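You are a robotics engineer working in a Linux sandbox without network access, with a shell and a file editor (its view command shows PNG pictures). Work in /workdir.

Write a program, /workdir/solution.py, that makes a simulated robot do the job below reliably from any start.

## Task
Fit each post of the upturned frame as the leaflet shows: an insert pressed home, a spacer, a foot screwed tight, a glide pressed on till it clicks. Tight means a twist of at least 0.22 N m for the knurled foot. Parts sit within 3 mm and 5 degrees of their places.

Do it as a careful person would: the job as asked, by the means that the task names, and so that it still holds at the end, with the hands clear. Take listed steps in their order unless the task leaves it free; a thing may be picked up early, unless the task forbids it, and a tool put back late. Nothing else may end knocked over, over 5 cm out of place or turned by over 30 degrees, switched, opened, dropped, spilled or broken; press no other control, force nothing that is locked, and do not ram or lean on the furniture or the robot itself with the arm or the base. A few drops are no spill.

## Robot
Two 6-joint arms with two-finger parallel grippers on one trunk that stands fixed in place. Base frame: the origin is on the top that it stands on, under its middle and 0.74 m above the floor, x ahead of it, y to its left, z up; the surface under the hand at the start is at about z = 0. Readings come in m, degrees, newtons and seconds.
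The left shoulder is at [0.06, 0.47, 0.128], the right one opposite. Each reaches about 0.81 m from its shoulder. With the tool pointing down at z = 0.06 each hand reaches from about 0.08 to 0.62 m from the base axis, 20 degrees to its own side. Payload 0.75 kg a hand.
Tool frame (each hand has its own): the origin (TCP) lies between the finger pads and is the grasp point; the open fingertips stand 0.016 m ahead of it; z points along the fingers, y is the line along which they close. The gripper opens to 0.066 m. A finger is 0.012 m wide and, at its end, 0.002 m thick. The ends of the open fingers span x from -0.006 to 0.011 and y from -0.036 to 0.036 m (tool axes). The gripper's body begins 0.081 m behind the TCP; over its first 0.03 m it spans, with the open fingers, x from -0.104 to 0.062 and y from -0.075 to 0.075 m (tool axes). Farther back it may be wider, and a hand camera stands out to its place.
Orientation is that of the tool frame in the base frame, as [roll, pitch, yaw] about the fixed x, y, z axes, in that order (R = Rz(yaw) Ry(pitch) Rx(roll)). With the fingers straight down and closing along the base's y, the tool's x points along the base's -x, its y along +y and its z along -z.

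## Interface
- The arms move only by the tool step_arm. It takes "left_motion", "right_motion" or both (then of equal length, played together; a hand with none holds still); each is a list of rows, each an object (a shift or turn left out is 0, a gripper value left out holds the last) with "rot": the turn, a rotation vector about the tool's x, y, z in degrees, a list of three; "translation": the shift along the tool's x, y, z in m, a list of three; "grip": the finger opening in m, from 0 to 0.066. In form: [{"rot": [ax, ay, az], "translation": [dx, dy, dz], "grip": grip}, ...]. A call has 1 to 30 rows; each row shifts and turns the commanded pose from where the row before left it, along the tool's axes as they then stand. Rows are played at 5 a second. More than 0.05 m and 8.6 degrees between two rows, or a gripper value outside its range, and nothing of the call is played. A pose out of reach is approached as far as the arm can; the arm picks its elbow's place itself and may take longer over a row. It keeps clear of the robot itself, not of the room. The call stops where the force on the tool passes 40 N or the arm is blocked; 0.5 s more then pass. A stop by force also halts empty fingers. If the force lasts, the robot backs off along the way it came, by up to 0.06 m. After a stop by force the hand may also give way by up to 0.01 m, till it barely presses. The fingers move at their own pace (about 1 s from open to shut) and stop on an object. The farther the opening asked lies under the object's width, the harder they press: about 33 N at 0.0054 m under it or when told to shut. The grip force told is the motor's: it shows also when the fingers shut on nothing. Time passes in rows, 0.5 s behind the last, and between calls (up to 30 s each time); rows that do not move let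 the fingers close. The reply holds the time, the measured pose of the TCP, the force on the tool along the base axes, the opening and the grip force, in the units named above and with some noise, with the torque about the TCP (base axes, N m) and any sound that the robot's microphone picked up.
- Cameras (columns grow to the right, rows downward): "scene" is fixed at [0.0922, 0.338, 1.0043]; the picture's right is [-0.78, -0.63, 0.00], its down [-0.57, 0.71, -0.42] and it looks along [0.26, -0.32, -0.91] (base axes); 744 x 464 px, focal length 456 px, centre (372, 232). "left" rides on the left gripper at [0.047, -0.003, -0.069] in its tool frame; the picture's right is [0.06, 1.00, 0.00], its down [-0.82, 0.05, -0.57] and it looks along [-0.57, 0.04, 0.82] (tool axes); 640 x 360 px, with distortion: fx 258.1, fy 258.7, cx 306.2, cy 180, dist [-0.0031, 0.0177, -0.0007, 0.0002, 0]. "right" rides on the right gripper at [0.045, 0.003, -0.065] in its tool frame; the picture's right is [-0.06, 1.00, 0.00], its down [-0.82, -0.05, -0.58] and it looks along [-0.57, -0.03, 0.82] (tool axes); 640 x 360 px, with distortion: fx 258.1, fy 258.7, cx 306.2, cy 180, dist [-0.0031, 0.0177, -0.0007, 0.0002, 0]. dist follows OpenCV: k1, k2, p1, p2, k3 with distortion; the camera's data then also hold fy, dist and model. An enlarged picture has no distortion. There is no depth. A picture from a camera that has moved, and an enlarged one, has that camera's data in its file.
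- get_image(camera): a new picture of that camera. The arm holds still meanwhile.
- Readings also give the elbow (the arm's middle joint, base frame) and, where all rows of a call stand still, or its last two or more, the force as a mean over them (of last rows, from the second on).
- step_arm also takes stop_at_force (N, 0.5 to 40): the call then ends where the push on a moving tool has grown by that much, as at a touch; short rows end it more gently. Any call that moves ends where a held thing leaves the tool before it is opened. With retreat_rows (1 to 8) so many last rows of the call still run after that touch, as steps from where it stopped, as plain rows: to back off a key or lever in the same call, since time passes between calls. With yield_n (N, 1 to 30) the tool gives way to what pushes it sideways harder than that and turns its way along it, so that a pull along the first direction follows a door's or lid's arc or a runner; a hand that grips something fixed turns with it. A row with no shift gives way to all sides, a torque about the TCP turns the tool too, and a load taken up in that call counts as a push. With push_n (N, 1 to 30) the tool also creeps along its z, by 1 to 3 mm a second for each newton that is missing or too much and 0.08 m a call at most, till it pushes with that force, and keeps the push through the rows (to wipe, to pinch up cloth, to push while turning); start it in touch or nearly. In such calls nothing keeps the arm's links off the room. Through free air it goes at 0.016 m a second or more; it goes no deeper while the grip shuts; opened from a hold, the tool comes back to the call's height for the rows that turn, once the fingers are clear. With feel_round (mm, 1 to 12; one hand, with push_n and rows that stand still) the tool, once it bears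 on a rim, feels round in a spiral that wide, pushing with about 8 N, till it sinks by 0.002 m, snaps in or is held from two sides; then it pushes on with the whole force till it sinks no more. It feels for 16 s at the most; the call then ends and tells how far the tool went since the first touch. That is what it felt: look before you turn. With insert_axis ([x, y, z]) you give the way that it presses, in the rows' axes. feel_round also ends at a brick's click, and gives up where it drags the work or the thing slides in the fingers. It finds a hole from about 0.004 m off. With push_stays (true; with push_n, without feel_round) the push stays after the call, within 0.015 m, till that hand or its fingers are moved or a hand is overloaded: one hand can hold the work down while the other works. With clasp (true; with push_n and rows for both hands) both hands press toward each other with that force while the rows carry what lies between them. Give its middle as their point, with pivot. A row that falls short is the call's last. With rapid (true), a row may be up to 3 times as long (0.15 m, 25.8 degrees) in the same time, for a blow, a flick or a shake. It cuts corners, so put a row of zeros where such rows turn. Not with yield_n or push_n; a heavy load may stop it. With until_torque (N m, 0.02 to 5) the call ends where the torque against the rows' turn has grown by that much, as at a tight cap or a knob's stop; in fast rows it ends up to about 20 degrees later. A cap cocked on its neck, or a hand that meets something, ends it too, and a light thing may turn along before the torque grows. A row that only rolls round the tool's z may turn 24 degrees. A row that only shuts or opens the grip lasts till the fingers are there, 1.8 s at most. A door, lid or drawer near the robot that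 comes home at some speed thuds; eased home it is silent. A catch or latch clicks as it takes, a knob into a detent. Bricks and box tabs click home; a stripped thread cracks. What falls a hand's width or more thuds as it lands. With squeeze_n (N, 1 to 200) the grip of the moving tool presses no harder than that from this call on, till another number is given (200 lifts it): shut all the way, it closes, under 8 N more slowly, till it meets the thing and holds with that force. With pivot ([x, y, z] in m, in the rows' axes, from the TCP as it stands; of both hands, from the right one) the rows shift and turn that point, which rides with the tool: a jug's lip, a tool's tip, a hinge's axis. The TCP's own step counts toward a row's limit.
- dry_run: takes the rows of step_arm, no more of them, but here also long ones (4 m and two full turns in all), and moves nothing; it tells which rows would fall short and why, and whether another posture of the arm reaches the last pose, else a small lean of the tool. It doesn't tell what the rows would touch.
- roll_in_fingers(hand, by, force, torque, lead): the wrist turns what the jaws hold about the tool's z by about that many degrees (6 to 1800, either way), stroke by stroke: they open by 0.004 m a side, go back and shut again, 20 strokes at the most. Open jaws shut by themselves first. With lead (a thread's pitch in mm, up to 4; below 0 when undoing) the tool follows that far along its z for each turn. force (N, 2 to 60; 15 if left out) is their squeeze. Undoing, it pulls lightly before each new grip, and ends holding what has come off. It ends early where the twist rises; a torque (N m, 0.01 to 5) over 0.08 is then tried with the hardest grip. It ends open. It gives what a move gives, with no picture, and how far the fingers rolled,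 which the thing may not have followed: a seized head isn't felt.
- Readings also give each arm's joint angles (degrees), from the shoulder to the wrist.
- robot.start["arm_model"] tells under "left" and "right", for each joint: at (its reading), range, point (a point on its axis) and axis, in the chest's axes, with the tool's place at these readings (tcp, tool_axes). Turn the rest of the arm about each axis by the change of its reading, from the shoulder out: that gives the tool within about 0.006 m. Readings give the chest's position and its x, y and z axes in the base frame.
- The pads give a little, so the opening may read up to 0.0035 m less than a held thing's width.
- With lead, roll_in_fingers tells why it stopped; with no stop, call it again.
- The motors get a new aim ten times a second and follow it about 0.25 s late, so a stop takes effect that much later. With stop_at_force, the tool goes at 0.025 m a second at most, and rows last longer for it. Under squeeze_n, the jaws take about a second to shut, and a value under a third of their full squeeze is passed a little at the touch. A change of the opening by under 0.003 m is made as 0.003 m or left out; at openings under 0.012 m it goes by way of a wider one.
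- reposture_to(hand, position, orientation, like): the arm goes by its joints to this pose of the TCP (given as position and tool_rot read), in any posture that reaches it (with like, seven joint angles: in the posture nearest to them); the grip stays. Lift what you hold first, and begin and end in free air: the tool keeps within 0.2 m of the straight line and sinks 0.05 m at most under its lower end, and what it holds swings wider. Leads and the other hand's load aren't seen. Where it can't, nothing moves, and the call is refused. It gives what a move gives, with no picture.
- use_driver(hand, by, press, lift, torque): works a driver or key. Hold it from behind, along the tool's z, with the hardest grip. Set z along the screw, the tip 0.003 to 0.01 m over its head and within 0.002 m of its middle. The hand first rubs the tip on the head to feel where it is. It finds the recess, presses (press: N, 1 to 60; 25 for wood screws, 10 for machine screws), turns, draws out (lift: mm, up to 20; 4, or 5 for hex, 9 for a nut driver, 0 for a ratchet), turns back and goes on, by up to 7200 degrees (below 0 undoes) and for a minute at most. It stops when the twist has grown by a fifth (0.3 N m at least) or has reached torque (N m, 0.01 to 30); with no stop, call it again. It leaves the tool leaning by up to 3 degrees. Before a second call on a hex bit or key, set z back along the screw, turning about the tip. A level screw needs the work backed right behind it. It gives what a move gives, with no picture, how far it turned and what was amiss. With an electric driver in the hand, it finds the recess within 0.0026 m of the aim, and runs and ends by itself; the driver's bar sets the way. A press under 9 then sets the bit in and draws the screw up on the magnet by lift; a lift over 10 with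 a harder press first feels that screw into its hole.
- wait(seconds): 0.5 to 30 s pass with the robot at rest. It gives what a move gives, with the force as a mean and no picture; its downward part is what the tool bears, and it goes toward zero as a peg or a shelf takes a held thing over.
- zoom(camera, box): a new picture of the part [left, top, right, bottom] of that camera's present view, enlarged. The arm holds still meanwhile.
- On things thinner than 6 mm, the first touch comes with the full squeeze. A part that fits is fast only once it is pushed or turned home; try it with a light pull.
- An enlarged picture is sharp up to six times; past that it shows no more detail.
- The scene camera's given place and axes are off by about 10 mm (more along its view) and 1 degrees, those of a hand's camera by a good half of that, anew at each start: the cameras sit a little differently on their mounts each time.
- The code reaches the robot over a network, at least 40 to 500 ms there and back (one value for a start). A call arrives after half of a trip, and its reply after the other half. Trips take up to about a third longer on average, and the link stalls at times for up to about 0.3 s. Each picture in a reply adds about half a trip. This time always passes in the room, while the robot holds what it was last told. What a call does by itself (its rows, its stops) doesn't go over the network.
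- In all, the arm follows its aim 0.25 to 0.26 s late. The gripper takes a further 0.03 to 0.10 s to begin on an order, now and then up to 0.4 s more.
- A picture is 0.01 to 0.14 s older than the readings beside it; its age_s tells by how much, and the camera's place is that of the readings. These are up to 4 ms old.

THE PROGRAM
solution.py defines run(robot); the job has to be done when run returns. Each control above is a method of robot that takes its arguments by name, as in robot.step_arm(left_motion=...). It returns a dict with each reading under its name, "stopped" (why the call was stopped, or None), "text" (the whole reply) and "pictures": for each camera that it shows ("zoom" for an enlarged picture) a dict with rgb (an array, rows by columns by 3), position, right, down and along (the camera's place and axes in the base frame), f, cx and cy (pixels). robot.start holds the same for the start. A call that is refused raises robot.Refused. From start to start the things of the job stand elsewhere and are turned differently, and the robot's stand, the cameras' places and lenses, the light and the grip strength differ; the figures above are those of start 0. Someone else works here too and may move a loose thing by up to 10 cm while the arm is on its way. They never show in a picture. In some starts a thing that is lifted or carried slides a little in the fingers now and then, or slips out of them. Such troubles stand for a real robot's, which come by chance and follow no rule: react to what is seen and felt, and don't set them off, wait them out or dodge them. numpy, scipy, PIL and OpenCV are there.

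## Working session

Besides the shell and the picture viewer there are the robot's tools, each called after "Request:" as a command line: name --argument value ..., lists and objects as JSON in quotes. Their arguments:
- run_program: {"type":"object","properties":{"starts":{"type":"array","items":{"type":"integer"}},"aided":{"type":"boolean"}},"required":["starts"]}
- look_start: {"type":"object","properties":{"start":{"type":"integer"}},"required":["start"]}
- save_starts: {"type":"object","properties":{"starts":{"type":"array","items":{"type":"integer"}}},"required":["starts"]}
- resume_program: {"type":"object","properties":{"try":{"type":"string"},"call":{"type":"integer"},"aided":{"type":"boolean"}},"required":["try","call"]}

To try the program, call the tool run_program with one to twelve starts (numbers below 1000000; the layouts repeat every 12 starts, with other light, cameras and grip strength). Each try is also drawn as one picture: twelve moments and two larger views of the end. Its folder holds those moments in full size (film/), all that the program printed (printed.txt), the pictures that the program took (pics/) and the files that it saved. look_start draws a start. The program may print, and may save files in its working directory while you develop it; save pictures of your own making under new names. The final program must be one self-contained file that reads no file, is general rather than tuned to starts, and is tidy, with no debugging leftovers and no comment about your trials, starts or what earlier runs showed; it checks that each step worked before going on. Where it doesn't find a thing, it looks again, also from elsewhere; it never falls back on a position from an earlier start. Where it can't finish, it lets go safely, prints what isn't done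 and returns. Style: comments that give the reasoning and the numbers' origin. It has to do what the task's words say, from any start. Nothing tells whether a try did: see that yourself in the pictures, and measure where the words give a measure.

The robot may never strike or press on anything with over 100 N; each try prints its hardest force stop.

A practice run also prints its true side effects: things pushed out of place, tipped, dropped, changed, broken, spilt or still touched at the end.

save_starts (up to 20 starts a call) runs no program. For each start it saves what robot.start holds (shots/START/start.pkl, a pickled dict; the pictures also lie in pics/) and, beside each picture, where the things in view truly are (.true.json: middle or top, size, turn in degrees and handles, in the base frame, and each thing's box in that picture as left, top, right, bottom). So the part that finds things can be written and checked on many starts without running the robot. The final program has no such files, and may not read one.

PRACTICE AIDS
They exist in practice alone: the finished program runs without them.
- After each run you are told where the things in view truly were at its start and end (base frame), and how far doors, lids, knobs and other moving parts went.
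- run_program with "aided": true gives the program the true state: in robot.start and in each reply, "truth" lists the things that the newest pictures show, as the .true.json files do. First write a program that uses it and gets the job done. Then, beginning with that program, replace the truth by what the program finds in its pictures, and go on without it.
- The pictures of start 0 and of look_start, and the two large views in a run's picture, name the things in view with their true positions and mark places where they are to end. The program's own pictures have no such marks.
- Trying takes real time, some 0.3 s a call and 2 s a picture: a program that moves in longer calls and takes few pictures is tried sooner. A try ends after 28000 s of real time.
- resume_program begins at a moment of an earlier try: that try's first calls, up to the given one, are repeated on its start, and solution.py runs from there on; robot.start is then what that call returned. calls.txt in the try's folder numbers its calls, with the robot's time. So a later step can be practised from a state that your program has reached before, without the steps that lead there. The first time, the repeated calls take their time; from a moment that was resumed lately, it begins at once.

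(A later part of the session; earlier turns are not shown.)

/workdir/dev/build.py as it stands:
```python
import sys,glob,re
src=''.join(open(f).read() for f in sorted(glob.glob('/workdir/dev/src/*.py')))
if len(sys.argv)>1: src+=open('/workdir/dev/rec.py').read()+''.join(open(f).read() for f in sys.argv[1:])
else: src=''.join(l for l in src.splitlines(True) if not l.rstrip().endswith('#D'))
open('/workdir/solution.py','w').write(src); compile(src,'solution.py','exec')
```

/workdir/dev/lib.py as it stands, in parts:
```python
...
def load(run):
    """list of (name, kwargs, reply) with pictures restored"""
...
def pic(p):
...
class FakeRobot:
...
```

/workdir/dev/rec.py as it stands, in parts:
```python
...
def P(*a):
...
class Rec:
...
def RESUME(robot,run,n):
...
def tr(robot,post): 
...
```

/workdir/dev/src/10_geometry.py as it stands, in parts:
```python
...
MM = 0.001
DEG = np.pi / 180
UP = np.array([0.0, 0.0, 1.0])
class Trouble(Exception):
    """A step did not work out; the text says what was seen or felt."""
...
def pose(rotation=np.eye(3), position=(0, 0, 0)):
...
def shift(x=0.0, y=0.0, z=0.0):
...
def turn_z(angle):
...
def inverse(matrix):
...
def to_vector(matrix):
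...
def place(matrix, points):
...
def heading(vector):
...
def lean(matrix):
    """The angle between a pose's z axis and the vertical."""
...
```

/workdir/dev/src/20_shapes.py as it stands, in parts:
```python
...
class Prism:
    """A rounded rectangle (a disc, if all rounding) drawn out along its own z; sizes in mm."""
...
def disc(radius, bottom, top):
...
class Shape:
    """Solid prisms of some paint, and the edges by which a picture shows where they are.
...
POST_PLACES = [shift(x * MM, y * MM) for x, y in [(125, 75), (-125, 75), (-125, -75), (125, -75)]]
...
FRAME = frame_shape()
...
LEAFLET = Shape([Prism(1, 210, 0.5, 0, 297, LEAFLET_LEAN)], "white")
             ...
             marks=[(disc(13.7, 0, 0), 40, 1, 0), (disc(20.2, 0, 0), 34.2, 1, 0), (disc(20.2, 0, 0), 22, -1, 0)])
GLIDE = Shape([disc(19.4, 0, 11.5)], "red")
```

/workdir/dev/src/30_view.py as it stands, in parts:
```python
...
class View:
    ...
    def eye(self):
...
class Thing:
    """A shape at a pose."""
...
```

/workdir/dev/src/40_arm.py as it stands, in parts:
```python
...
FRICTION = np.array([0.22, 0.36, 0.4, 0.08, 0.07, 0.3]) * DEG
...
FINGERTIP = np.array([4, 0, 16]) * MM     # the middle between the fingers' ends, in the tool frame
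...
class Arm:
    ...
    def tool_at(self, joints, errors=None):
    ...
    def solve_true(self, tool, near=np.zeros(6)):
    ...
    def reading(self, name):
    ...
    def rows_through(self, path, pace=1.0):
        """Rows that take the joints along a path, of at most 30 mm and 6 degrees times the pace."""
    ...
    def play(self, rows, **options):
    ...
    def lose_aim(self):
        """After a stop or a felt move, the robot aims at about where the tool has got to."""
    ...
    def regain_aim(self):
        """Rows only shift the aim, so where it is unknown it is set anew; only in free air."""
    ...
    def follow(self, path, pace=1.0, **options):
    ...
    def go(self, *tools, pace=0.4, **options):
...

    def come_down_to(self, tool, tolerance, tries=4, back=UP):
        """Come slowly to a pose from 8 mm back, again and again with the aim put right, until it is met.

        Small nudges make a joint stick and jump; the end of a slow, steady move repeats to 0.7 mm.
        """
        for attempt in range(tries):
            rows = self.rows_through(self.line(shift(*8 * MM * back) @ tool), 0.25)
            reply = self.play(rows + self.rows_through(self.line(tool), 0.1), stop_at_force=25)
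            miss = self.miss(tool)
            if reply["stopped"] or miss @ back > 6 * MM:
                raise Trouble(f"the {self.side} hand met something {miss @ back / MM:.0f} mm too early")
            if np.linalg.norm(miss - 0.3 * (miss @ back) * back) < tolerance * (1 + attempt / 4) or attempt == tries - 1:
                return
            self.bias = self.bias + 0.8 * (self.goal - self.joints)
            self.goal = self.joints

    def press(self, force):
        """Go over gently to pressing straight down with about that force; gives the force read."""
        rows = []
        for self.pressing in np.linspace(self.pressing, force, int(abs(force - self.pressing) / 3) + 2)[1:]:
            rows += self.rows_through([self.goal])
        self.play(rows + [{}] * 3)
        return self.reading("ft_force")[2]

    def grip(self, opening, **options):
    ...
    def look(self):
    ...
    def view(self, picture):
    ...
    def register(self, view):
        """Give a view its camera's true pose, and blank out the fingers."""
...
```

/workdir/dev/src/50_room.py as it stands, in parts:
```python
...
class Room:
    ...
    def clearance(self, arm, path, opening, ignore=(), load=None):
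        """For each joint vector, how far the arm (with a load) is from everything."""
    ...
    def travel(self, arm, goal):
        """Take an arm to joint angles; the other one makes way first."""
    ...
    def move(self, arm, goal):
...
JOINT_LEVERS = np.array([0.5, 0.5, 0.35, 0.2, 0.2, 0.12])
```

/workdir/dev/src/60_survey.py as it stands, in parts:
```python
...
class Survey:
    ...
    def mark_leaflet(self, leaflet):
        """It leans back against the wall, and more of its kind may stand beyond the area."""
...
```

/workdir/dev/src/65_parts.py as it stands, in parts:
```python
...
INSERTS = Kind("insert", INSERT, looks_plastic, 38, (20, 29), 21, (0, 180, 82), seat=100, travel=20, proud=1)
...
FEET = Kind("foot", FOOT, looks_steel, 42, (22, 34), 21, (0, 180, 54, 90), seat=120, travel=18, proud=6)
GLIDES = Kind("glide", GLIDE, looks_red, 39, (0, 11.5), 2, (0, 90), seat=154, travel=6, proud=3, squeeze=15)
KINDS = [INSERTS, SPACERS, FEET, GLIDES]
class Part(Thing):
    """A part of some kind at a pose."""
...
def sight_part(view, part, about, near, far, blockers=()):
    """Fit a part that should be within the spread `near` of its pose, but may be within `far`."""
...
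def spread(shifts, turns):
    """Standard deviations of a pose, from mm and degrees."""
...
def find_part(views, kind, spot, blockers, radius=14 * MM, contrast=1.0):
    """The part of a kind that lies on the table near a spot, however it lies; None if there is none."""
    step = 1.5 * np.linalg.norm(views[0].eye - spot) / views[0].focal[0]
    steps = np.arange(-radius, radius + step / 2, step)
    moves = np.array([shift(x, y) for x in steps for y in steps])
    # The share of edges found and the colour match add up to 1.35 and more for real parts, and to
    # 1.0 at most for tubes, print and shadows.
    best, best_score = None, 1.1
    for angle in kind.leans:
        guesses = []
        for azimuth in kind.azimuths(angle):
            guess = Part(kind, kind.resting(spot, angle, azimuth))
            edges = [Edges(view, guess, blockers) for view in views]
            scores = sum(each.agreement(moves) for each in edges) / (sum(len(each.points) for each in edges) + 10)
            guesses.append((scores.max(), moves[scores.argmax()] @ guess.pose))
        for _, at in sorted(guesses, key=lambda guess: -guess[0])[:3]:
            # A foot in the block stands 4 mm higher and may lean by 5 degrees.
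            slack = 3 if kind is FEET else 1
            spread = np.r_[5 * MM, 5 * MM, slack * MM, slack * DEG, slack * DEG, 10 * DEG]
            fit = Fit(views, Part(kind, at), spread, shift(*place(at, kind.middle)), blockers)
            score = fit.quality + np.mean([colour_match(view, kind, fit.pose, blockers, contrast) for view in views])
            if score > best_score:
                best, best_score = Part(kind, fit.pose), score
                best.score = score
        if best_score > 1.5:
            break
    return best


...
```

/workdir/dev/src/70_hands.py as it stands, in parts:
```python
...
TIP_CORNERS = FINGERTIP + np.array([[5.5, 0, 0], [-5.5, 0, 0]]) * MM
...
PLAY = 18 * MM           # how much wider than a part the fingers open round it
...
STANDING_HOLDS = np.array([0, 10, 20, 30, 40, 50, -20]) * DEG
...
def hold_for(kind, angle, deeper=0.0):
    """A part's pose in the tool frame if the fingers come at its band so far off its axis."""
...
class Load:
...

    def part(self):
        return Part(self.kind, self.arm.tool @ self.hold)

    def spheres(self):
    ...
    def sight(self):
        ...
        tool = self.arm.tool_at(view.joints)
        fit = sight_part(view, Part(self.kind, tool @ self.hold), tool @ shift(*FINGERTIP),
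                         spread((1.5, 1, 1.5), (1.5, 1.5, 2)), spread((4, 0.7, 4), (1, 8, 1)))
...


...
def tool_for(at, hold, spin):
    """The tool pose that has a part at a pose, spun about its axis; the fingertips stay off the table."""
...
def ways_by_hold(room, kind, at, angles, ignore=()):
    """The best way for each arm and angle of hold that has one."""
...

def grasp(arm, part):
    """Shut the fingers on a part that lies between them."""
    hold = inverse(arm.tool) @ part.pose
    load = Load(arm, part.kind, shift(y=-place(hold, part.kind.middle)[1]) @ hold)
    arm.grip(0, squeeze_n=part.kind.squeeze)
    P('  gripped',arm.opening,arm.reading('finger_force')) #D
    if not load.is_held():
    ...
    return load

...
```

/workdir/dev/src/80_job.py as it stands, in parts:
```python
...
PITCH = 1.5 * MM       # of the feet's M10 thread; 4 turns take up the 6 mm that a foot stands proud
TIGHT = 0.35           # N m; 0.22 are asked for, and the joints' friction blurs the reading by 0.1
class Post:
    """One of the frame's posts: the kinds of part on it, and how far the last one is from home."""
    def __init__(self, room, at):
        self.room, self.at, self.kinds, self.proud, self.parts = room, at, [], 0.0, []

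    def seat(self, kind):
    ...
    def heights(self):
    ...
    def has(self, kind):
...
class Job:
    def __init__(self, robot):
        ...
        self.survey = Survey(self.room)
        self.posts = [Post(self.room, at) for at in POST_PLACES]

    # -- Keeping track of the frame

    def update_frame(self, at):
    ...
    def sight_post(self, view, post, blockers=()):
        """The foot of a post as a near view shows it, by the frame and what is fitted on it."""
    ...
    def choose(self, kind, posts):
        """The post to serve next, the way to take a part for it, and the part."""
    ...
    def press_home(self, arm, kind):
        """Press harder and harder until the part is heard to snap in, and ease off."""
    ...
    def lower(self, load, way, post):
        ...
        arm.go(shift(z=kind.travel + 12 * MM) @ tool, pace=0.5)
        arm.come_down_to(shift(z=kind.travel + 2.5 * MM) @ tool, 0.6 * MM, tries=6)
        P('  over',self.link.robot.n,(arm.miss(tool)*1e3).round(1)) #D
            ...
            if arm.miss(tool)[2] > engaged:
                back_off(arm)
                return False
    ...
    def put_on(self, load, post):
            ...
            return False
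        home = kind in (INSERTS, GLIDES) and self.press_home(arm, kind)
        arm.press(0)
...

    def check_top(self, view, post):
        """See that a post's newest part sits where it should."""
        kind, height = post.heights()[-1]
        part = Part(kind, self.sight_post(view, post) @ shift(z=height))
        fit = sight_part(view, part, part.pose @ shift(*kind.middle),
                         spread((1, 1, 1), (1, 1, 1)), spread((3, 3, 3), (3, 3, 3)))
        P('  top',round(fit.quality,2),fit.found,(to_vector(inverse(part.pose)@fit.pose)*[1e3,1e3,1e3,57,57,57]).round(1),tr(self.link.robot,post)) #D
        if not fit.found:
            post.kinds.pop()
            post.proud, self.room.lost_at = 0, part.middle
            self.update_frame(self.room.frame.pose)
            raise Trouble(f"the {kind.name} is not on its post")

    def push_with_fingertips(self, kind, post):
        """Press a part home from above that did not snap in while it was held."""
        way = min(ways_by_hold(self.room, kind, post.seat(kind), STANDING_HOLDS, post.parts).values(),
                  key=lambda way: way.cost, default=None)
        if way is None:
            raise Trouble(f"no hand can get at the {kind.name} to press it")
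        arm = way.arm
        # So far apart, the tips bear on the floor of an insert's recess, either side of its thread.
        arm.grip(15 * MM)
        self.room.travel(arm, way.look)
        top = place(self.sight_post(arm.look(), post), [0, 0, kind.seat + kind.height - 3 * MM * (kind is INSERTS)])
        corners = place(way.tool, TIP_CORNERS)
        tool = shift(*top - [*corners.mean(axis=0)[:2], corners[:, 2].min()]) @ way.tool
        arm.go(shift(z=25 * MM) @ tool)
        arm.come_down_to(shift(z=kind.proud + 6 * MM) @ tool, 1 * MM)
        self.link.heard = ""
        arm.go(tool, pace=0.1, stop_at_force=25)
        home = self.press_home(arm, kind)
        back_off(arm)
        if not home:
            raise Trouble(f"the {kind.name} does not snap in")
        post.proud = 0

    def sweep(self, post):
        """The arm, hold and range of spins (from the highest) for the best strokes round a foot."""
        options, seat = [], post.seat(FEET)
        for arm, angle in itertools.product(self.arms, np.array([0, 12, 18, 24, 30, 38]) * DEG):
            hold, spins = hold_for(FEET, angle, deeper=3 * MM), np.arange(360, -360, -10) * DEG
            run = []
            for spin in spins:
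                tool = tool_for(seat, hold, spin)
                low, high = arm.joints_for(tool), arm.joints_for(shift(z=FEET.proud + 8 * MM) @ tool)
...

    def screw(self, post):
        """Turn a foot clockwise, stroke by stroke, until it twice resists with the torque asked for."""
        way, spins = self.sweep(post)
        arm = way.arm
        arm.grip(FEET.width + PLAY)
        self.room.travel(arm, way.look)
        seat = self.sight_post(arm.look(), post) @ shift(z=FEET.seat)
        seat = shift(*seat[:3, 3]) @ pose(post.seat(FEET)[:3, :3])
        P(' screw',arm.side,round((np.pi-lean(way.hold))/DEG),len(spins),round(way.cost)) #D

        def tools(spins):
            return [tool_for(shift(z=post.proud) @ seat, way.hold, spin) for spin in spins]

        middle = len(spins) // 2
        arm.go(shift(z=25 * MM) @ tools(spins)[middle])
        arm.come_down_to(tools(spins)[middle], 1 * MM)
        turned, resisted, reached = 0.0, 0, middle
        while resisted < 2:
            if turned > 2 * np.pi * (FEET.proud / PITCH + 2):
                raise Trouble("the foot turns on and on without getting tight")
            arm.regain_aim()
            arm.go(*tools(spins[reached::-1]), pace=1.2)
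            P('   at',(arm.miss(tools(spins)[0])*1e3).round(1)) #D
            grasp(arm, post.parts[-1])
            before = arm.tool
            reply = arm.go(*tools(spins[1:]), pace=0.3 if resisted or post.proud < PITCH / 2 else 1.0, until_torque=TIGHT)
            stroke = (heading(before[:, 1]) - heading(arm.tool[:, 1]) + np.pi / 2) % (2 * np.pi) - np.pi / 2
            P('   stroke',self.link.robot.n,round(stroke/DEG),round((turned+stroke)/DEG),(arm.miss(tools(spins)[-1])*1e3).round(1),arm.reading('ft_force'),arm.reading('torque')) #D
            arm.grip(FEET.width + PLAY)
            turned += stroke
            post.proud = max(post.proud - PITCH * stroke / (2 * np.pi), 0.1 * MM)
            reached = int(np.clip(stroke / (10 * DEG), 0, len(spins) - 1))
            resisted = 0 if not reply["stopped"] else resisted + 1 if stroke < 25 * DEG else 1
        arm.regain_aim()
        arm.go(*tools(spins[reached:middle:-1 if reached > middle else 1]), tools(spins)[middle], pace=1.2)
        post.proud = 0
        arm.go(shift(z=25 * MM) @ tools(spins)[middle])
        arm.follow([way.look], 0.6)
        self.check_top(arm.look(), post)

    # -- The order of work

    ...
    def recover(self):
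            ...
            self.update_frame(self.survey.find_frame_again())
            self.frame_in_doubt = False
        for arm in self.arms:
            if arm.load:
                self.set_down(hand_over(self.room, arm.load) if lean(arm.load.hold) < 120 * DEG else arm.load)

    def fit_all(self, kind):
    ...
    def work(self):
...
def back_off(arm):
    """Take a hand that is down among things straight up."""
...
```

```bash
cd /workdir/dev; cat > /tmp/ed.py <<'EOF'
import sys
def sub(f,a,b,cnt=1):
    p='/workdir/dev/src/'+f; s=open(p).read()
    assert s.count(a)>=1, (f,a[:60])
    assert cnt!=1 or s.count(a)==1, ('many',f,a[:60])
    open(p,'w').write(s.replace(a,b))
def cut(f,a,b,new):
    p='/workdir/dev/src/'+f; s=open(p).read(); i=s.index(a); j=s.index(b,i) if b else len(s)
    open(p,'w').write(s[:i]+new+s[j:])
EOF
cp /tmp/ed.py /workdir/dev/ed.py; cp -r src /workdir/dev/src_bak1
cat > /tmp/p1.py <<'EOF'
from ed import *
cut('40_arm.py','    def come_down_to(','    def press(self','''    def come_down_to(self, tool, tolerance, tries=4, back=UP, depth_counts=0.7):
        """Come slowly to a pose from 8 mm back, again with the aim put right, until it is met.

        A joint that is only nudged sticks and jumps, so each one gets a run-up that is longer than
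        its friction. The end of such a move repeats to about 1 mm.
        """
        goal = self.solve_true(tool, self.goal)
        run_up = self.solve_true(shift(*8 * MM * back) @ tool, goal) - goal
        rise = np.array([place(self.tool_at(goal + step), FINGERTIP) - place(tool, FINGERTIP)
                         for step in np.eye(6) * DEG]) @ back
        least = 1.5 * FRICTION + 0.1 * DEG
        run_up = np.where(np.abs(run_up) > least, run_up, np.where(rise < -0.2 * MM, -least, least))
        for attempt in range(tries):
            if attempt:
                self.bias = self.bias + max(1 - 0.2 * attempt, 0.5) * (goal - self.joints)
            rows = self.rows_through([goal + run_up], 0.3) + [{}]
            self.sense = -np.sign(run_up)
            rows += self.rows_through(np.linspace(goal + run_up, goal, 13)[1:])
            stopped = self.play(rows, stop_at_force=25)["stopped"]
            miss = self.miss(tool)
            short = miss @ back
            # In free air the hand ends up to 7 mm off at full reach, but feels next to nothing.
            if stopped or short > (6 if self.reading("ft_force") @ back > 6 else 12) * MM:
                raise Trouble(f"the {self.side} hand met something {short / MM:.0f} mm too early")
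            if np.linalg.norm(miss - (1 - depth_counts) * short * back) < tolerance * (1 + attempt / 4):
                break
        P('   cdt',attempt+1,(miss*1e3).round(1)) #D

''')
sub('20_shapes.py','''GLIDE = Shape([disc(19.4, 0, 11.5)], "red")
''','''

def glide_shape(across=38.4):
    """The glide is a soft cup: between the pads it is squashed to a smaller width along its y."""
    half = across / 2
    return Shape([Prism(19.2, half, half, 0, 10.5), Prism(18.2, half - 1, half - 1, 10.5, 12)], "red")


GLIDE = glide_shape()
''')
sub('65_parts.py','39, (0, 11.5), 2, (0, 90), seat=154, travel=6, proud=3, squeeze=15)','38.6, (0, 12), 2, (0, 90), seat=154, travel=6, proud=3, squeeze=5)')
sub('70_hands.py','''    def part(self):
        return Part(self.kind, self.arm.tool @ self.hold)
''','''    def part(self, tool=None):
        part = Part(self.kind, (self.arm.tool if tool is None else tool) @ self.hold)
        if self.kind is GLIDES and abs(self.hold[1, 2]) < 0.5:
            part.shape = glide_shape(min(self.arm.opening, self.kind.width) / MM)
        return part
''')
sub('70_hands.py','fit = sight_part(view, Part(self.kind, tool @ self.hold), tool','fit = sight_part(view, self.part(tool), tool')
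sub('70_hands.py','''    hold = inverse(arm.tool) @ part.pose
    load''','''    hold = inverse(arm.tool) @ part.pose
    if part.kind.round:
        hold = hold @ turn_z(heading(hold[1]) - np.pi / 2)
    load''')
sub('70_hands.py','def grasp(arm, part):','def grasp(arm, part, squeeze=None):')
sub('70_hands.py','squeeze_n=part.kind.squeeze','squeeze_n=squeeze or part.kind.squeeze')
sub('80_job.py','0.6 * MM, tries=6)','0.6 * MM, tries=6, depth_counts=0.25)')
sub('80_job.py','home = kind in (INSERTS, GLIDES) and self.press_home(arm, kind)','home = kind is INSERTS and self.press_home(arm, kind)')
EOF
python /tmp/p1.py 2>&1 | tail -3 || true; PYTHONPATH=/workdir/dev python /tmp/p1.py 2>&1 | tail -3; grep -n "depth_counts" src/*.py
```

```text
    assert s.count(a)>=1, (f,a[:60])
           ^^^^^^^^^^^^^
AssertionError: ('20_shapes.py', 'GLIDE = Shape([disc(19.4, 0, 11.5)], "red")\n')
src/40_arm.py:200:    def come_down_to(self, tool, tolerance, tries=4, back=UP, depth_counts=0.7):
src/40_arm.py:224:            if np.linalg.norm(miss - (1 - depth_counts) * short * back) < tolerance * (1 + attempt / 4):
src/80_job.py:149:        arm.come_down_to(shift(z=kind.travel + 2.5 * MM) @ tool, 0.6 * MM, tries=6, depth_counts=0.25)
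```

```bash
cd /workdir; grep -c "def come_down_to" dev/src/40_arm.py; grep -E "  top|screw|stroke|   at" runs/013_start5/out.txt | cut -c1-200 | awk 'NR<=40 || /top/'
```

```text
1
  top 0.87 True [-0.1 -0.   0.1 -0.1  0.   0. ] [('frame', [0.331, 0.119, 0.06], 0, -89.0), ('spacer', [0.407, -0.005, 0.132], 0, -39.0), ('insert', [0.407, -0.005, 0.115], 0, 0.0), ('foot', [0.407, -
 screw right 24 10 27
   at [-1.2  0.2 -0.2]
   stroke 384 90 90 [ 0.6 -0.5 -0.5] [-3.5, -5.9, -0.7] [0.28, 0.05, 0.06]
   at [-0.8  0.6  0.4]
   stroke 388 90 180 [ 1.  -0.4  0.1] [-2.0, -4.3, 0.1] [-0.04, 0.03, 0.07]
   at [-1.8  1.1  0.8]
   stroke 392 90 271 [ 1.5 -0.3  0.4] [-2.5, -2.8, -0.5] [0.1, 0.04, 0.09]
   at [-0.8  0.2  0.3]
   stroke 396 90 361 [ 0.7 -0.3 -0.4] [-3.1, -5.6, -1.2] [0.04, -0.02, 0.07]
   at [-2.3  0.6  0.1]
   stroke 400 90 451 [ 0.9 -0.3 -0.3] [-1.5, -3.2, -0.6] [-0.02, -0.07, 0.05]
   at [-1.8 -0.1 -0.3]
   stroke 404 90 541 [ 0.8 -0.5  0.3] [-0.5, -2.1, 0.4] [-0.18, -0.08, 0.07]
   at [-1.8 -0.1  0.2]
   stroke 408 90 631 [ 0.1 -0.6 -0.4] [-2.5, -4.4, 0.2] [-0.09, -0.12, 0.07]
   at [-2.3  0.3  0.3]
   stroke 412 90 721 [ 0.5 -0.5 -0.1] [-1.5, -3.2, 0.6] [-0.1, -0.12, 0.04]
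   at [-2.5  0.1 -1.6]
   stroke 416 90 811 [ 0.  -0.4 -2.2] [-2.2, -4.3, -0.8] [-0.01, -0.03, 0.1]
   at [-3.4  0.3 -0.1]
   stroke 420 90 901 [-0.3 -0.7 -0.4] [-1.1, -3.1, 0.3] [-0.19, -0.1, 0.07]
   at [-3.1 -0.4 -0.8]
   stroke 424 90 990 [-0.7 -1.  -1.1] [-0.5, -3.2, -1.7] [-0.18, 0.05, 0.09]
   at [-2.4  0.7 -0.7]
   stroke 428 90 1080 [ 0.5 -1.  -0.8] [-0.1, -2.4, -0.8] [-0.27, 0.02, 0.05]
   at [-3.3  0.6  0.6]
   stroke 432 90 1170 [ 0.4 -1.   0. ] [0.1, -1.6, -0.1] [-0.3, -0.06, 0.07]
   at [-2.5  1.  -0.2]
   stroke 436 90 1260 [ 2.  -0.7  0.1] [0.7, -1.6, 0.3] [-0.17, -0.17, 0.07]
   at [-2.5 -0.1  0.4]
   stroke 441 90 1350 [-0.1 -1.   0.3] [-1.4, -3.1, -0.4] [-0.19, -0.14, 0.06]
   at [-2.7 -0.9 -1. ]
   stroke 446 79 1429 [-1.2 -0.7 -1.1] [0.1, 0.3, 1.6] [-0.03, 0.13, 0.0]
   at [-0.7  0.5  2.1]
   stroke 451 2 1431 [-3.6  2.8  1.7] [-2.5, 0.1, -3.8] [0.01, -0.02, -0.48]
  top 0.88 True [-0.2 -0.   0.1 -0.1  0.2  0. ] [('frame', [0.331, 0.119, 0.06], 0, -90.0), ('spacer', [0.406, -0.006, 0.132], 0, -39.0), ('insert', [0.407, -0.006, 0.115], 0, 0.0), ('foot', [0.407, -
  top 0.78 True [-0.  -0.1  0.2 -1.2  0.7 -0. ] [('frame', [0.331, 0.119, 0.06], 0, -90.0), ('spacer', [0.404, 0.245, 0.132], 0, -120.0), ('insert', [0.405, 0.244, 0.115], 0, -180.0), ('foot', [0.405,
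 screw left 0 19 11
   at [-0.8  0.1 -1.9]
  top 0.79 True [-0.   0.  -0.3  0.1  0.   0. ] [('frame', [0.331, 0.119, 0.06], 0, -90.0), ('spacer', [0.406, 0.244, 0.132], 0, -121.0), ('insert', [0.406, 0.244, 0.115], 0, -180.0), ('foot', [0.406,
  top 0.9 True [-0.1  0.2 -0.3  0.1 -0.1 -0. ] [('frame', [0.331, 0.119, 0.06], 0, -90.0), ('insert', [0.257, -0.006, 0.115], 0, -90.0), ('foot', [0.257, -0.006, 0.146], 0, -168.0)]
  top 0.92 True [ 0.1  0.  -0.2  0.  -0.2 -0. ] [('frame', [0.331, 0.117, 0.06], 0, -90.0), ('insert', [0.256, -0.008, 0.115], 0, -90.0), ('foot', [0.256, -0.008, 0.14], 0, -170.0)]
```

```bash
cd /workdir/dev; cat > /tmp/p2.py <<'EOF'
from ed import *
cut('80_job.py','    def check_top(self','    def sweep(self','''    def check_top(self, view, post):
        """See that a post's newest part is on it; gives its height over its seat, good to 0.3 mm."""
        kind, height = post.heights()[-1]
        part = Part(kind, self.sight_post(view, post) @ shift(z=height))
        fit = sight_part(view, part, part.pose @ shift(*kind.middle),
                         spread((1, 1, 1), (1, 1, 1)), spread((3, 3, 3), (3, 3, 3)))
        P('  top',round(fit.quality,2),fit.found,(to_vector(inverse(part.pose)@fit.pose)*[1e3,1e3,1e3,57,57,57]).round(1),tr(self.link.robot,post)) #D
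        if not fit.found:
            post.kinds.pop()
            post.proud, self.room.lost_at = 0, part.middle
            self.update_frame(self.room.frame.pose)
            raise Trouble(f"the {kind.name} is not on its post")
        return post.proud + place(fit.pose, kind.middle)[2] - part.middle[2]

    def push_with_fingertips(self, kind, post):
        """Press a part home from above."""
        way = min(ways_by_hold(self.room, kind, post.seat(kind), STANDING_HOLDS, post.parts).values(),
                  key=lambda way: way.cost, default=None)
        if way is None:
            raise Trouble(f"no hand can get at the {kind.name} to press it")
        arm = way.arm
        # So far apart, the tips bear on the floor of an insert's recess, either side of its thread.
        arm.grip(15 * MM)
        self.room.travel(arm, way.look)
        top = place(self.sight_post(arm.look(), post), [0, 0, kind.seat + kind.height - 3 * MM * (kind is INSERTS)])
        corners = place(way.tool, TIP_CORNERS)
        tool = shift(*top - [*corners.mean(axis=0)[:2], corners[:, 2].min()]) @ way.tool
        arm.go(shift(z=25 * MM) @ tool)
        arm.come_down_to(shift(z=kind.proud + 6 * MM) @ tool, 1 * MM)
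        self.link.heard = ""
        arm.go(tool, pace=0.1, stop_at_force=25)
        home = self.press_home(arm, kind)
        back_off(arm)
        arm.grip(kind.width + PLAY)
        arm.follow([way.look], 0.6)
        post.proud = 0 if home else kind.proud
        # Without a sound it may have gone home earlier, which its height tells.
        if self.check_top(arm.look(), post) > kind.proud / 2 and not home:
            raise Trouble(f"the {kind.name} does not snap in")
        post.proud = 0

''')
sub('80_job.py','''            hold, spins = hold_for(FEET, angle, deeper=3 * MM), np.arange(360, -360, -10) * DEG
            run = []
            for spin in spins:
''','''            # Upright, the foot's axis goes on the wrist's, so that no other joint has to move.
            hold = hold_for(FEET, angle, 3 * MM) if angle else shift(-FINGERTIP[0]) @ hold_for(FEET, 0, 5 * MM)
            run = []
            for spin in np.arange(360, -360, -10) * DEG:
''')
cut('80_job.py','    def screw(self','    # -- The order of work','''    def screw(self, post):
        """Turn a foot clockwise, stroke by stroke, until it twice resists with the torque asked for."""
        way, spins = self.sweep(post)
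        arm, middle = way.arm, len(spins) // 2
        arm.grip(FEET.width + PLAY)
        self.room.travel(arm, way.look)
        seat = self.sight_post(arm.look(), post) @ shift(z=FEET.seat)
        seat = shift(*seat[:3, 3]) @ pose(post.seat(FEET)[:3, :3])
        P(' screw',arm.side,round((np.pi-lean(way.hold))/DEG),len(spins),round(way.cost)) #D

        def tool(index):
            return tool_for(shift(z=post.proud) @ seat, way.hold, spins[index])

        def swing(first, last, **options):
            arm.regain_aim()
            step = 1 if last > first else -1
            return arm.go(*map(tool, range(first, last + step, step)), **options)

        arm.go(shift(z=25 * MM) @ tool(middle))
        arm.come_down_to(tool(middle), 1 * MM)
        turned, resisted, reached = 0.0, 0, middle
        if post.binds:
            # A thread that has started askew is freed by turning it back.
            swing(reached, len(spins) - 1, pace=1.2)
            grasp(arm, post.parts[-1])
            swing(len(spins) - 1, 0, pace=0.6)
            arm.grip(FEET.width + PLAY)
            reached = 0
        while resisted < 2:
            if turned > 2 * np.pi * (FEET.proud / PITCH + 2):
                break
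            swing(reached, 0, pace=1.2)
            P('   at',(arm.miss(tool(0))*1e3).round(1)) #D
            if np.linalg.norm(arm.miss(tool(0))[:2]) > 2.5 * MM:
                arm.come_down_to(tool(0), 1.5 * MM)
            # The stop comes 0.25 s late, so fast strokes get a grip that slips before a thread strips.
            closing = resisted or 2 * np.pi * post.proud / PITCH < spins[0] - spins[-1] + 30 * DEG
            grasp(arm, post.parts[-1], None if closing else 15)
            before = arm.tool
            reply = swing(0, len(spins) - 1, pace=0.3 if closing else 1.0, until_torque=TIGHT)
            stroke = (heading(before[:, 1]) - heading(arm.tool[:, 1]) + np.pi / 2) % (2 * np.pi) - np.pi / 2
            P('   stroke',self.link.robot.n,round(stroke/DEG),round((turned+stroke)/DEG),(arm.miss(tool(-1))*1e3).round(1),arm.reading('ft_force'),arm.reading('torque')) #D
            arm.grip(FEET.width + PLAY)
            turned += stroke
            post.proud = max(post.proud - PITCH * stroke / (2 * np.pi), 0.1 * MM)
            reached = int(np.clip(stroke / (10 * DEG), 0, len(spins) - 1))
            resisted = 0 if not reply["stopped"] else resisted + 1 if stroke < 25 * DEG else 1
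        swing(reached, middle, pace=1.2)
        arm.go(shift(z=25 * MM) @ tool(middle))
        arm.follow([way.look], 0.6)
        post.proud = max(self.check_top(arm.look(), post), 0.1 * MM)
        post.binds = post.proud > 1 * MM
        if post.binds:
            raise Trouble(f"the foot stays {post.proud / MM:.1f} mm above its seat")
        if resisted < 2:
            raise Trouble("the foot turns on without getting tight")
        post.proud = 0

''')
sub('80_job.py','''        self.room, self.at, self.kinds, self.proud, self.parts = room, at, [], 0.0, []
''','''        self.room, self.at = room, at
        self.kinds, self.parts, self.proud, self.binds = [], [], 0.0, False
''')
sub('80_job.py','''        self.posts = [Post(self.room, at) for at in POST_PLACES]
''','''        self.posts = [Post(self.room, at) for at in POST_PLACES]
        self.frame_in_doubt = False
''')
cut('80_job.py','''
    frame_in_doubt = False

''',None,'''
    def finish(self):
        """Get both hands empty and clear, whatever has happened, and tell what is not done."""
        for action in [self.recover] + [functools.partial(self.room.park, arm) for arm in self.arms]:
            try:
                action()
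            except Trouble as trouble:
                print(f"While clearing the hands: {trouble}.")
        for number, post in enumerate(self.posts, 1):
            missing = [kind.name for kind in KINDS if not post.has(kind)]
            if missing:
                print(f"Not done on post {number}: {', '.join(missing)}.")


def run(robot):
    robot=Rec(robot) #D
    job = Job(robot)
    try:
        job.work()
    except Trouble as trouble:
        print(f"Giving up: {trouble}.")
    job.finish()
    P('end',robot.n,job.link.readings.get('time'),round(time.time()-robot.t0),round(time.process_time()),__import__('resource').getrusage(0).ru_maxrss//1000) #D
''')
sub('40_arm.py','''    def press(self, force):''','''    def back_off(self):
        """Take a hand that is down among things straight up."""
        self.pressing = 0
        tool = self.tool_at(self.goal)
        if tool[2, 3] < 0.22:
            self.go(shift(z=40 * MM) @ tool, pace=0.3)

    def press(self, force):''')
s=open('src/80_job.py').read().replace('back_off(arm)','arm.back_off()'); open('src/80_job.py','w').write(s)
sub('65_parts.py','''                best.score = score
''','''                best.score = score #D
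''')
EOF
python /tmp/p2.py; echo "" > e0.py; cat > e13.py <<'EOF'
def run(robot):
    robot=Rec(robot)
    try:
        job=RESUME(robot,'013_start5',667)
        for kind in KINDS: job.fit_all(kind)
        job.finish()
    except Exception: P(traceback.format_exc())
    P('end',robot.n,time.time()-robot.t0,time.process_time())
EOF
python build.py e13.py
```

```text
(no output)
```

Request:
resume_program --try "013_start5" --call 667 --aided true

```text
start 5: the program ran to its end; ended at 1828 s after 120 calls; force stops 0; side effects: none; picture: runs/015_start5/film.png
truly, at the start (base frame, m): upturned stool frame middle [0.332, 0.12, 0.06], turned -90.0 degrees; brass spacer middle [0.33, 0.371, 0.006], turned -10.0 degrees; brass spacer middle [0.472, 0.087, 0.006], turned -166.0 degrees; brass spacer middle [0.395, 0.38, 0.006], turned 64.0 degrees; brass spacer middle [0.222, 0.435, 0.006], turned 99.0 degrees; push-in insert middle [0.469, 0.427, 0.015], turned 177.0 degrees; knurled foot middle [0.139, 0.172, 0.02], turned -178.0 degrees; rubber glide middle [0.477, -0.131, 0.006], turned 125.0 degrees; push-in insert middle [0.313, 0.47, 0.015], turned -120.0 degrees; knurled foot middle [0.117, -0.21, 0.023], turned 83.0 degrees; rubber glide middle [0.472, -0.04, 0.006], turned 146.0 degrees; push-in insert middle [0.254, 0.346, 0.015], turned 7.0 degrees; knurled foot middle [0.326, -0.103, 0.02], turned -122.0 degrees; rubber glide middle [0.559, -0.151, 0.006], turned 84.0 degrees; push-in insert middle [0.195, 0.27, 0.015], turned -173.0 degrees; knurled foot middle [0.217, -0.183, 0.024], turned -93.0 degrees
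truly, at the end (base frame, m): upturned stool frame middle [0.331, 0.117, 0.06], turned -90.0 degrees; brass spacer middle [0.405, -0.007, 0.132], turned -39.0 degrees; brass spacer middle [0.256, -0.007, 0.132], turned 22.0 degrees; push-in insert middle [0.255, 0.242, 0.115], turned 90.0 degrees; knurled foot middle [0.255, 0.242, 0.14], turned -147.0 degrees; rubber glide middle [0.477, -0.131, 0.006], turned 125.0 degrees; push-in insert middle [0.256, -0.008, 0.115], turned -90.0 degrees; knurled foot middle [0.256, -0.008, 0.14], turned -170.0 degrees; rubber glide middle [0.122, -0.036, 0.006], turned 132.0 degrees; push-in insert middle [0.406, -0.008, 0.115], turned 0.0 degrees; knurled foot middle [0.406, -0.008, 0.14], turned -132.0 degrees; rubber glide middle [0.406, -0.008, 0.16], turned 115.0 degrees; push-in insert middle [0.405, 0.242, 0.115], turned -180.0 degrees; short tube middle [0.285, -0.43, 0.013], turned 0.0 degrees; short tube middle [0.445, -0.43, 0.013], turned 0.0 degrees; long tube middle [0.365, -0.36, 0.013], turned 0.0 degrees
Setback: the left hand has no free way.
Setback: the left hand has no free way.
Setback: the left hand has no free way.
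Setback: the left hand has no free way.
Setback: the left hand has no free way.
Setback: the left hand has no free way.
Setback: the left hand has no free way.
Setback: the left hand has no free way.
Setback: the left hand has no free way.
Setback: the left hand has no free way.
Setback: the left hand has no free way.
Setback: the left hand has no free way.
Setback: the left hand has no free way.
Setback: the left hand has no free way.
Setback: the left hand has no free way.
Setback: the left hand has no free way.
Setback: the left hand has no free way.
Setback: the left hand has no free way.
Setback: the left hand has no free way.
Setback: the left hand has no free way.
```

```bash
cd /workdir; cut -c1-260 runs/015_start5/out.txt | head -70
```

```text
 choose [[51, 56, 50, 59], [1, 14, 1, 18], [9, 14, 9, 18], [51, 56, 50, 59]] [0, 0, 5, 0]
 take 671 glide right [ 564. -146.    6.] 30 6 1.98 [-1.9 -1.3 -0.8] 0.3
   cdt 2 [0.3 0.2 0.5]
  gripped 0.037 4.2
  load 679 0.95 98 True [-0.7  0.2  0.5 -0.5  0.5  0.5]
  post 679 0.95 154 [-0.7  0.1 -0.   0.2  0.  -0.2]
   cdt 4 [-0.1 -0.4 -1.7]
  over 684 [-0.1 -0.4  6.8]
  in [ 0.1 -0.4  0.4] [0.6, 1.1, 1.7]
  down [ 0.1 -0.4  0.4] [0.6, 1.1, 1.7]
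  post 690 0.87 174 [-0.6  0.3 -0.7  0.3 -0.1 -0.1]
  top 0.94 True [ 0.1 -0.3 -0.6  0.6  0.8 -0. ] [('frame', [0.331, 0.117, 0.06], 0, -90.0), ('spacer', [0.405, -0.007, 0.132], 0, -39.0), ('insert', [0.406, -0.008, 0.115], 0, 0.0), ('foot', [0.406, -0.008, 0.14], 0, -132.0), ('glide', [0.406, -0.008, 0.161], 
CK 690
  post 693 0.93 142 [ 0.5 -0.6 -0.8  0.2 -0.1  0.1]
   cdt 4 [0.7 0.4 1.3]
   press 12 [4.2, 7.1, 12.5] [-0.1 -1.   1.3]
    ! 701 snap None
   press 20 [2.7, 6.0, 15.4] [-0.1 -0.9  0.8]
  post 706 0.93 134 [ 0.2  0.5 -0.1  0.1  0.1  0. ]
  top 0.93 True [-0.1  0.   0.3  0.2  0.2  0. ] [('frame', [0.331, 0.117, 0.06], 0, -90.0), ('spacer', [0.405, -0.007, 0.132], 0, -39.0), ('insert', [0.406, -0.008, 0.115], 0, 0.0), ('foot', [0.406, -0.008, 0.14], 0, -132.0), ('glide', [0.406, -0.008, 0.16], 0
CK 706
 choose [[51, 50, 59], [1, 1, 18], [51, 50, 59]] [0, 0, 0]
 take 709 glide right [ 507. -221.    6.] 0 0 1.82 [-1.5 -1.  -0.3] 0.2
   cdt 2 [-0.5  0.1 -0.1]
  gripped 0.0375 3.9
  load 717 1.0 136 True [-0.7  0.3 -2.4 -0.4 -1.4 -0.4]
  spot [125.  70.] 0 0.0
   cdt 3 [-1.  -0.6  0.4]
  stood [ 1.6 -1.4  0.4] 0.0
CK 726
 choose [[51, 59, 3], [1, 18, 1], [51, 59, 3]] [0, 0, 0]
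 take 730 glide right [475. -36.   5.] 20 9 1.87 [-1.2 -1.1  0.7] 0.2
   cdt 2 [-1.1 -0.4 -0.9]
  gripped 0.0372 4.4
  load 738 1.0 84 True [ 1.2  0.3 -0.6 -0.1 -3.4 -0.1]
  spot [125. -35.] 9 0.0
   cdt 2 [-0.4 -1.3  0.2]
  stood [-0.5 -1.6  1. ] 0.2
CK 746
 choose [[51, 3, 1], [1, 1, 1], [51, 3, 1]] [0, 0, 0]
TROUBLE 749 the left hand has no free way
 choose [[51, 3, 1], [1, 1, 1], [51, 3, 1]] [0, 0, 0]
TROUBLE 751 the left hand has no free way
 choose [[51, 3, 1], [1, 1, 1], [51, 3, 1]] [0, 0, 0]
TROUBLE 753 the left hand has no free way
 choose [[51, 3, 1], [1, 1, 1], [51, 3, 1]] [0, 0, 0]
TROUBLE 755 the left hand has no free way
 choose [[51, 3, 1], [1, 1, 1], [51, 3, 1]] [0, 0, 0]
TROUBLE 757 the left hand has no free way
 choose [[51, 3, 1], [1, 1, 1], [51, 3, 1]] [0, 0, 0]
TROUBLE 759 the left hand has no free way
 choose [[51, 3, 1], [1, 1, 1], [51, 3, 1]] [0, 0, 0]
TROUBLE 761 the left hand has no free way
 choose [[51, 3, 1], [1, 1, 1], [51, 3, 1]] [0, 0, 0]
TROUBLE 763 the left hand has no free way
 choose [[51, 3, 1], [1, 1, 1], [51, 3, 1]] [0, 0, 0]
TROUBLE 765 the left hand has no free way
 choose [[51, 3, 1], [1, 1, 1], [51, 3, 1]] [0, 0, 0]
TROUBLE 767 the left hand has no free way
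 choose [[51, 3, 1], [1, 1, 1], [51, 3, 1]] [0, 0, 0]
TROUBLE 769 the left hand has no free way
 choose [[51, 3, 1], [1, 1, 1], [51, 3, 1]] [0, 0, 0]
TROUBLE 771 the left hand has no free way
 choose [[51, 3, 1], [1, 1, 1], [51, 3, 1]] [0, 0, 0]
TROUBLE 773 the left hand has no free way
 choose [[51, 3, 1], [1, 1, 1], [51, 3, 1]] [0, 0, 0]
TROUBLE 775 the left hand has no free way
 choose [[51, 3, 1], [1, 1, 1], [51, 3, 1]] [0, 0, 0]
TROUBLE 777 the left hand has no free way
 choose [[51, 3, 1], [1, 1, 1], [51, 3, 1]] [0, 0, 0]
```

View /workdir/runs/015_start5/film.png

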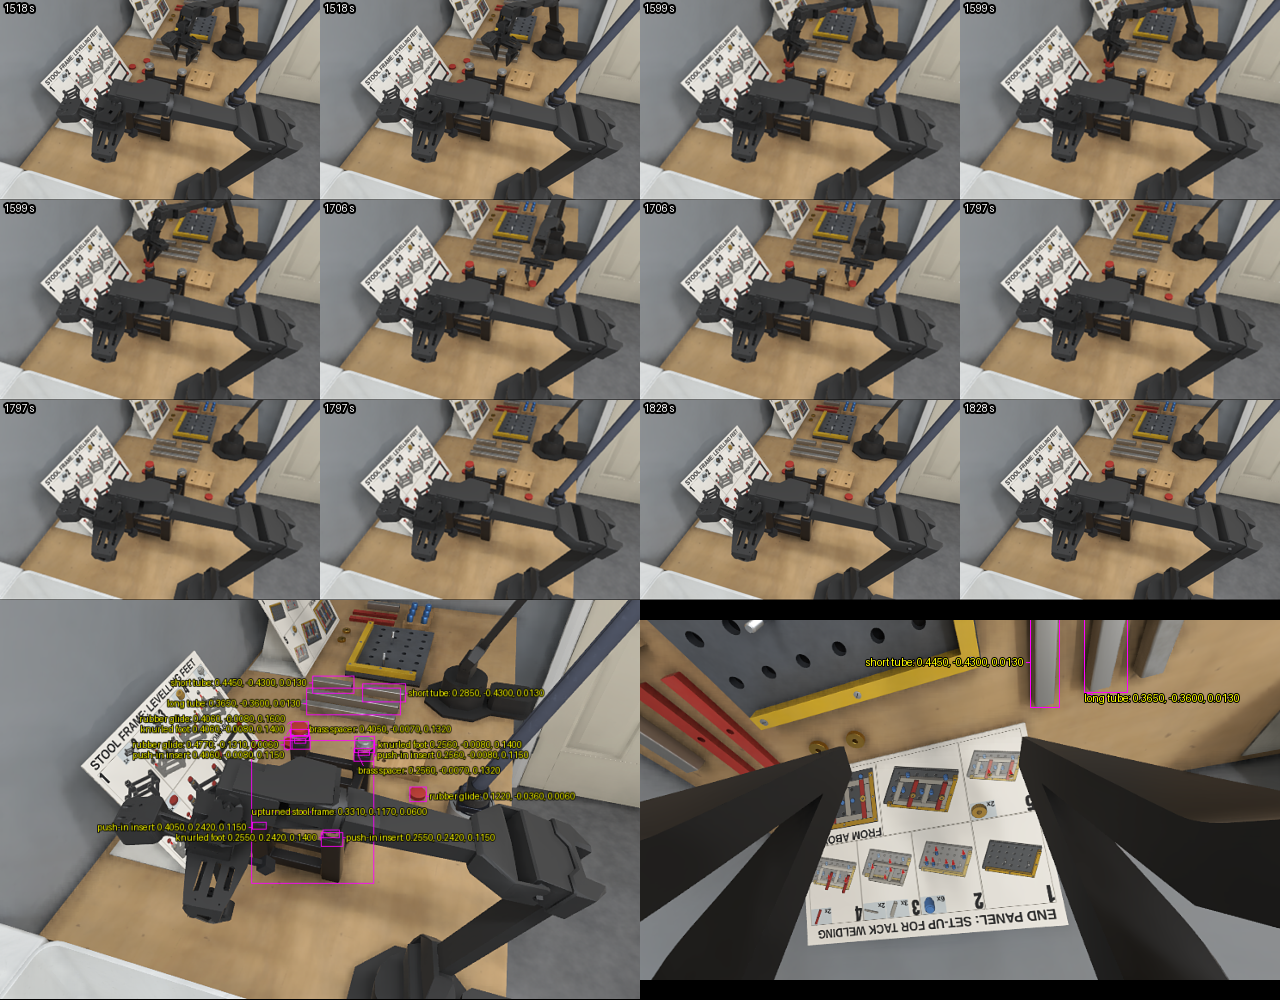

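```bash
cd /workdir/dev; cat >> lib.py <<'EOF'
def job_at(run,n,origin=None):
    """offline Job from the checkpoint at or before call n of a run (no robot)"""
    run=glob.glob(f'/workdir/runs/{run}')[0]; ck=None
    with open(run+'/ck.pkl','rb') as f:
        while True:
            try: c=pickle.load(f)
            except EOFError: break
            if c['n']<=n: ck=c
    o=ck['origin'].split('/')[-1]; L=load(o); job=Job(FakeRobot(L)); room=job.room; link=job.link; link.robot.n=n
    for a,e,pk in zip(job.arms,ck['errors'],ck['parked']): a.errors=e; a.calibrated=True; a.register(a.first_view); a.parked=pk
    for i,(nm,k,r) in enumerate(L[:52]):
        if 'left_position' in r: link.readings=r
        if nm=='get_image':
            a=job.arms[k['camera']=='right']; a.aim=np.zeros(6); job.survey.views.append(a.view(pic(r['pictures'][k['camera']])))
    M=[]
    with open(run+'/rec.pkl','rb') as f:
        while True:
            try: M.append(pickle.load(f))
            except EOFError: break
    n0=0 if run.endswith(o) else int(open(run+'/calls.txt').read().strip().split('\n')[-1].split()[0])-len(M)+1
    for i,(nm,k,r) in enumerate(M):
        if n0+i<=n and 'left_position' in r: link.readings=r
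    for a in job.arms: a.aim=np.zeros(6); a.lose_aim()
    room.frame=Thing(FRAME,ck['frame']); job.survey.mark_leaflet(Thing(LEAFLET,ck['leaflet']))
    KN={k.name:k for k in KINDS}
    room.loose=[Part(KN[k],at) for k,at in ck['loose']]
    for p,ks,x in zip(job.posts,ck['posts'],ck['proud']): p.kinds=[KN[k] for k in ks]; p.proud=x
    job.update_frame(room.frame.pose)
    return job
EOF
cat > t26.py <<'EOF'
exec(open('lib.py').read())
job=job_at('015_start5',749); room=job.room
post,way,part=job.choose(GLIDES,[p for p in job.posts if not p.has(GLIDES)])
arm=way.arm; print(part.middle,way.look/DEG,arm.joints/DEG, arm.tool_at(way.look)[:3,3],arm.limits/DEG)
start,goal=arm.joints,way.look
print(room.clearance(arm,[start,goal],arm.opening))
for lifts in [(0,0),(0,12),(0,20),(0,30),(0,42),(12,42)]:
    vias = [joints - [0, lift * DEG, 0, 0, 0, 0] for joints, lift in zip((start, goal), lifts)]
    corners = [start, *vias, goal]
    path = np.vstack([np.linspace(a, b, int(np.abs(b - a) @ JOINT_LEVERS / (40 * MM)) + 2) for a, b in zip(corners, corners[1:])])
    print(lifts,(room.clearance(arm,path,arm.opening)*1e3).round().astype(int))
EOF
python t26.py
```

```text
 choose [[51, 3, 1], [1, 1, 1], [51, 3, 1]] [0, 0, 0]
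[ 0.1245 -0.0367  0.007 ] [-82.0203  49.6317  49.1037  -1.2788  81.3047 -22.0978] [ 11.8511 -12.6169  89.5093  -1.0816  87.6994  -0.3895] [ 0.1339 -0.0533  0.08  ] [[-175.      175.    ]
 [ -92.8274   81.1726]
 [  -9.1654  166.8346]
 [-175.      175.    ]
 [-105.0637  125.9363]
 [-175.      175.    ]]
[0.1331 0.034 ]
(0, 0) [133 133 133 133 133 134 135 138 142 147 153 160 156 143 130 117 104  93  83  75  69  64  60  53  47  42  44  51  62  75  86  79  59  39  18  -3 -10  -7   1 -14 -16  -7
  10  21  34  34  34]
(0, 12) [133 133 133 134 136 138 142 146 151 158 165 174 164 153 142 132 123 115 109 105 103 100  95  92  89  89  93 100 110 122 110  94  78  65  57  52  49  39  35  38  48  33
  19  19  26  31  34]
(0, 20) [133 133 133 135 138 142 147 152 159 167 176 179 169 159 150 143 137 132 129 128 127 123 122 121 122 125 132 141 152 142 130 120 114 110 108  94  76  57  39  20   3   3
  11  19  26  31  34]
(0, 30) [133 133 133 137 141 147 153 161 169 179 189 187 179 172 166 162 159 158 159 160 158 158 160 162 167 174 183 191 184 166 149 130 112  93  74  55  35  15  -5  -5  -5   0
   9  17  25  31  34]
(0, 42) [133 133 133 139 146 154 163 173 184 196 204 199 194 192 191 191 194 197 199 201 204 209 216 223 212 196 179 162 145 128 111  94  78  61  46  31  31  13   1  -6  -5   1
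   9  18  25  31  34]
(12, 42) [133 152 170 187 187 192 197 202 208 215 222 228 230 231 232 233 234 235 236 237 238 239 240 240 241 242 240 226 213 198 184 169 154 139 123 108  93  77  61  46  31  31
  13   1  -6  -5   1   9  18  25  31  34]
```

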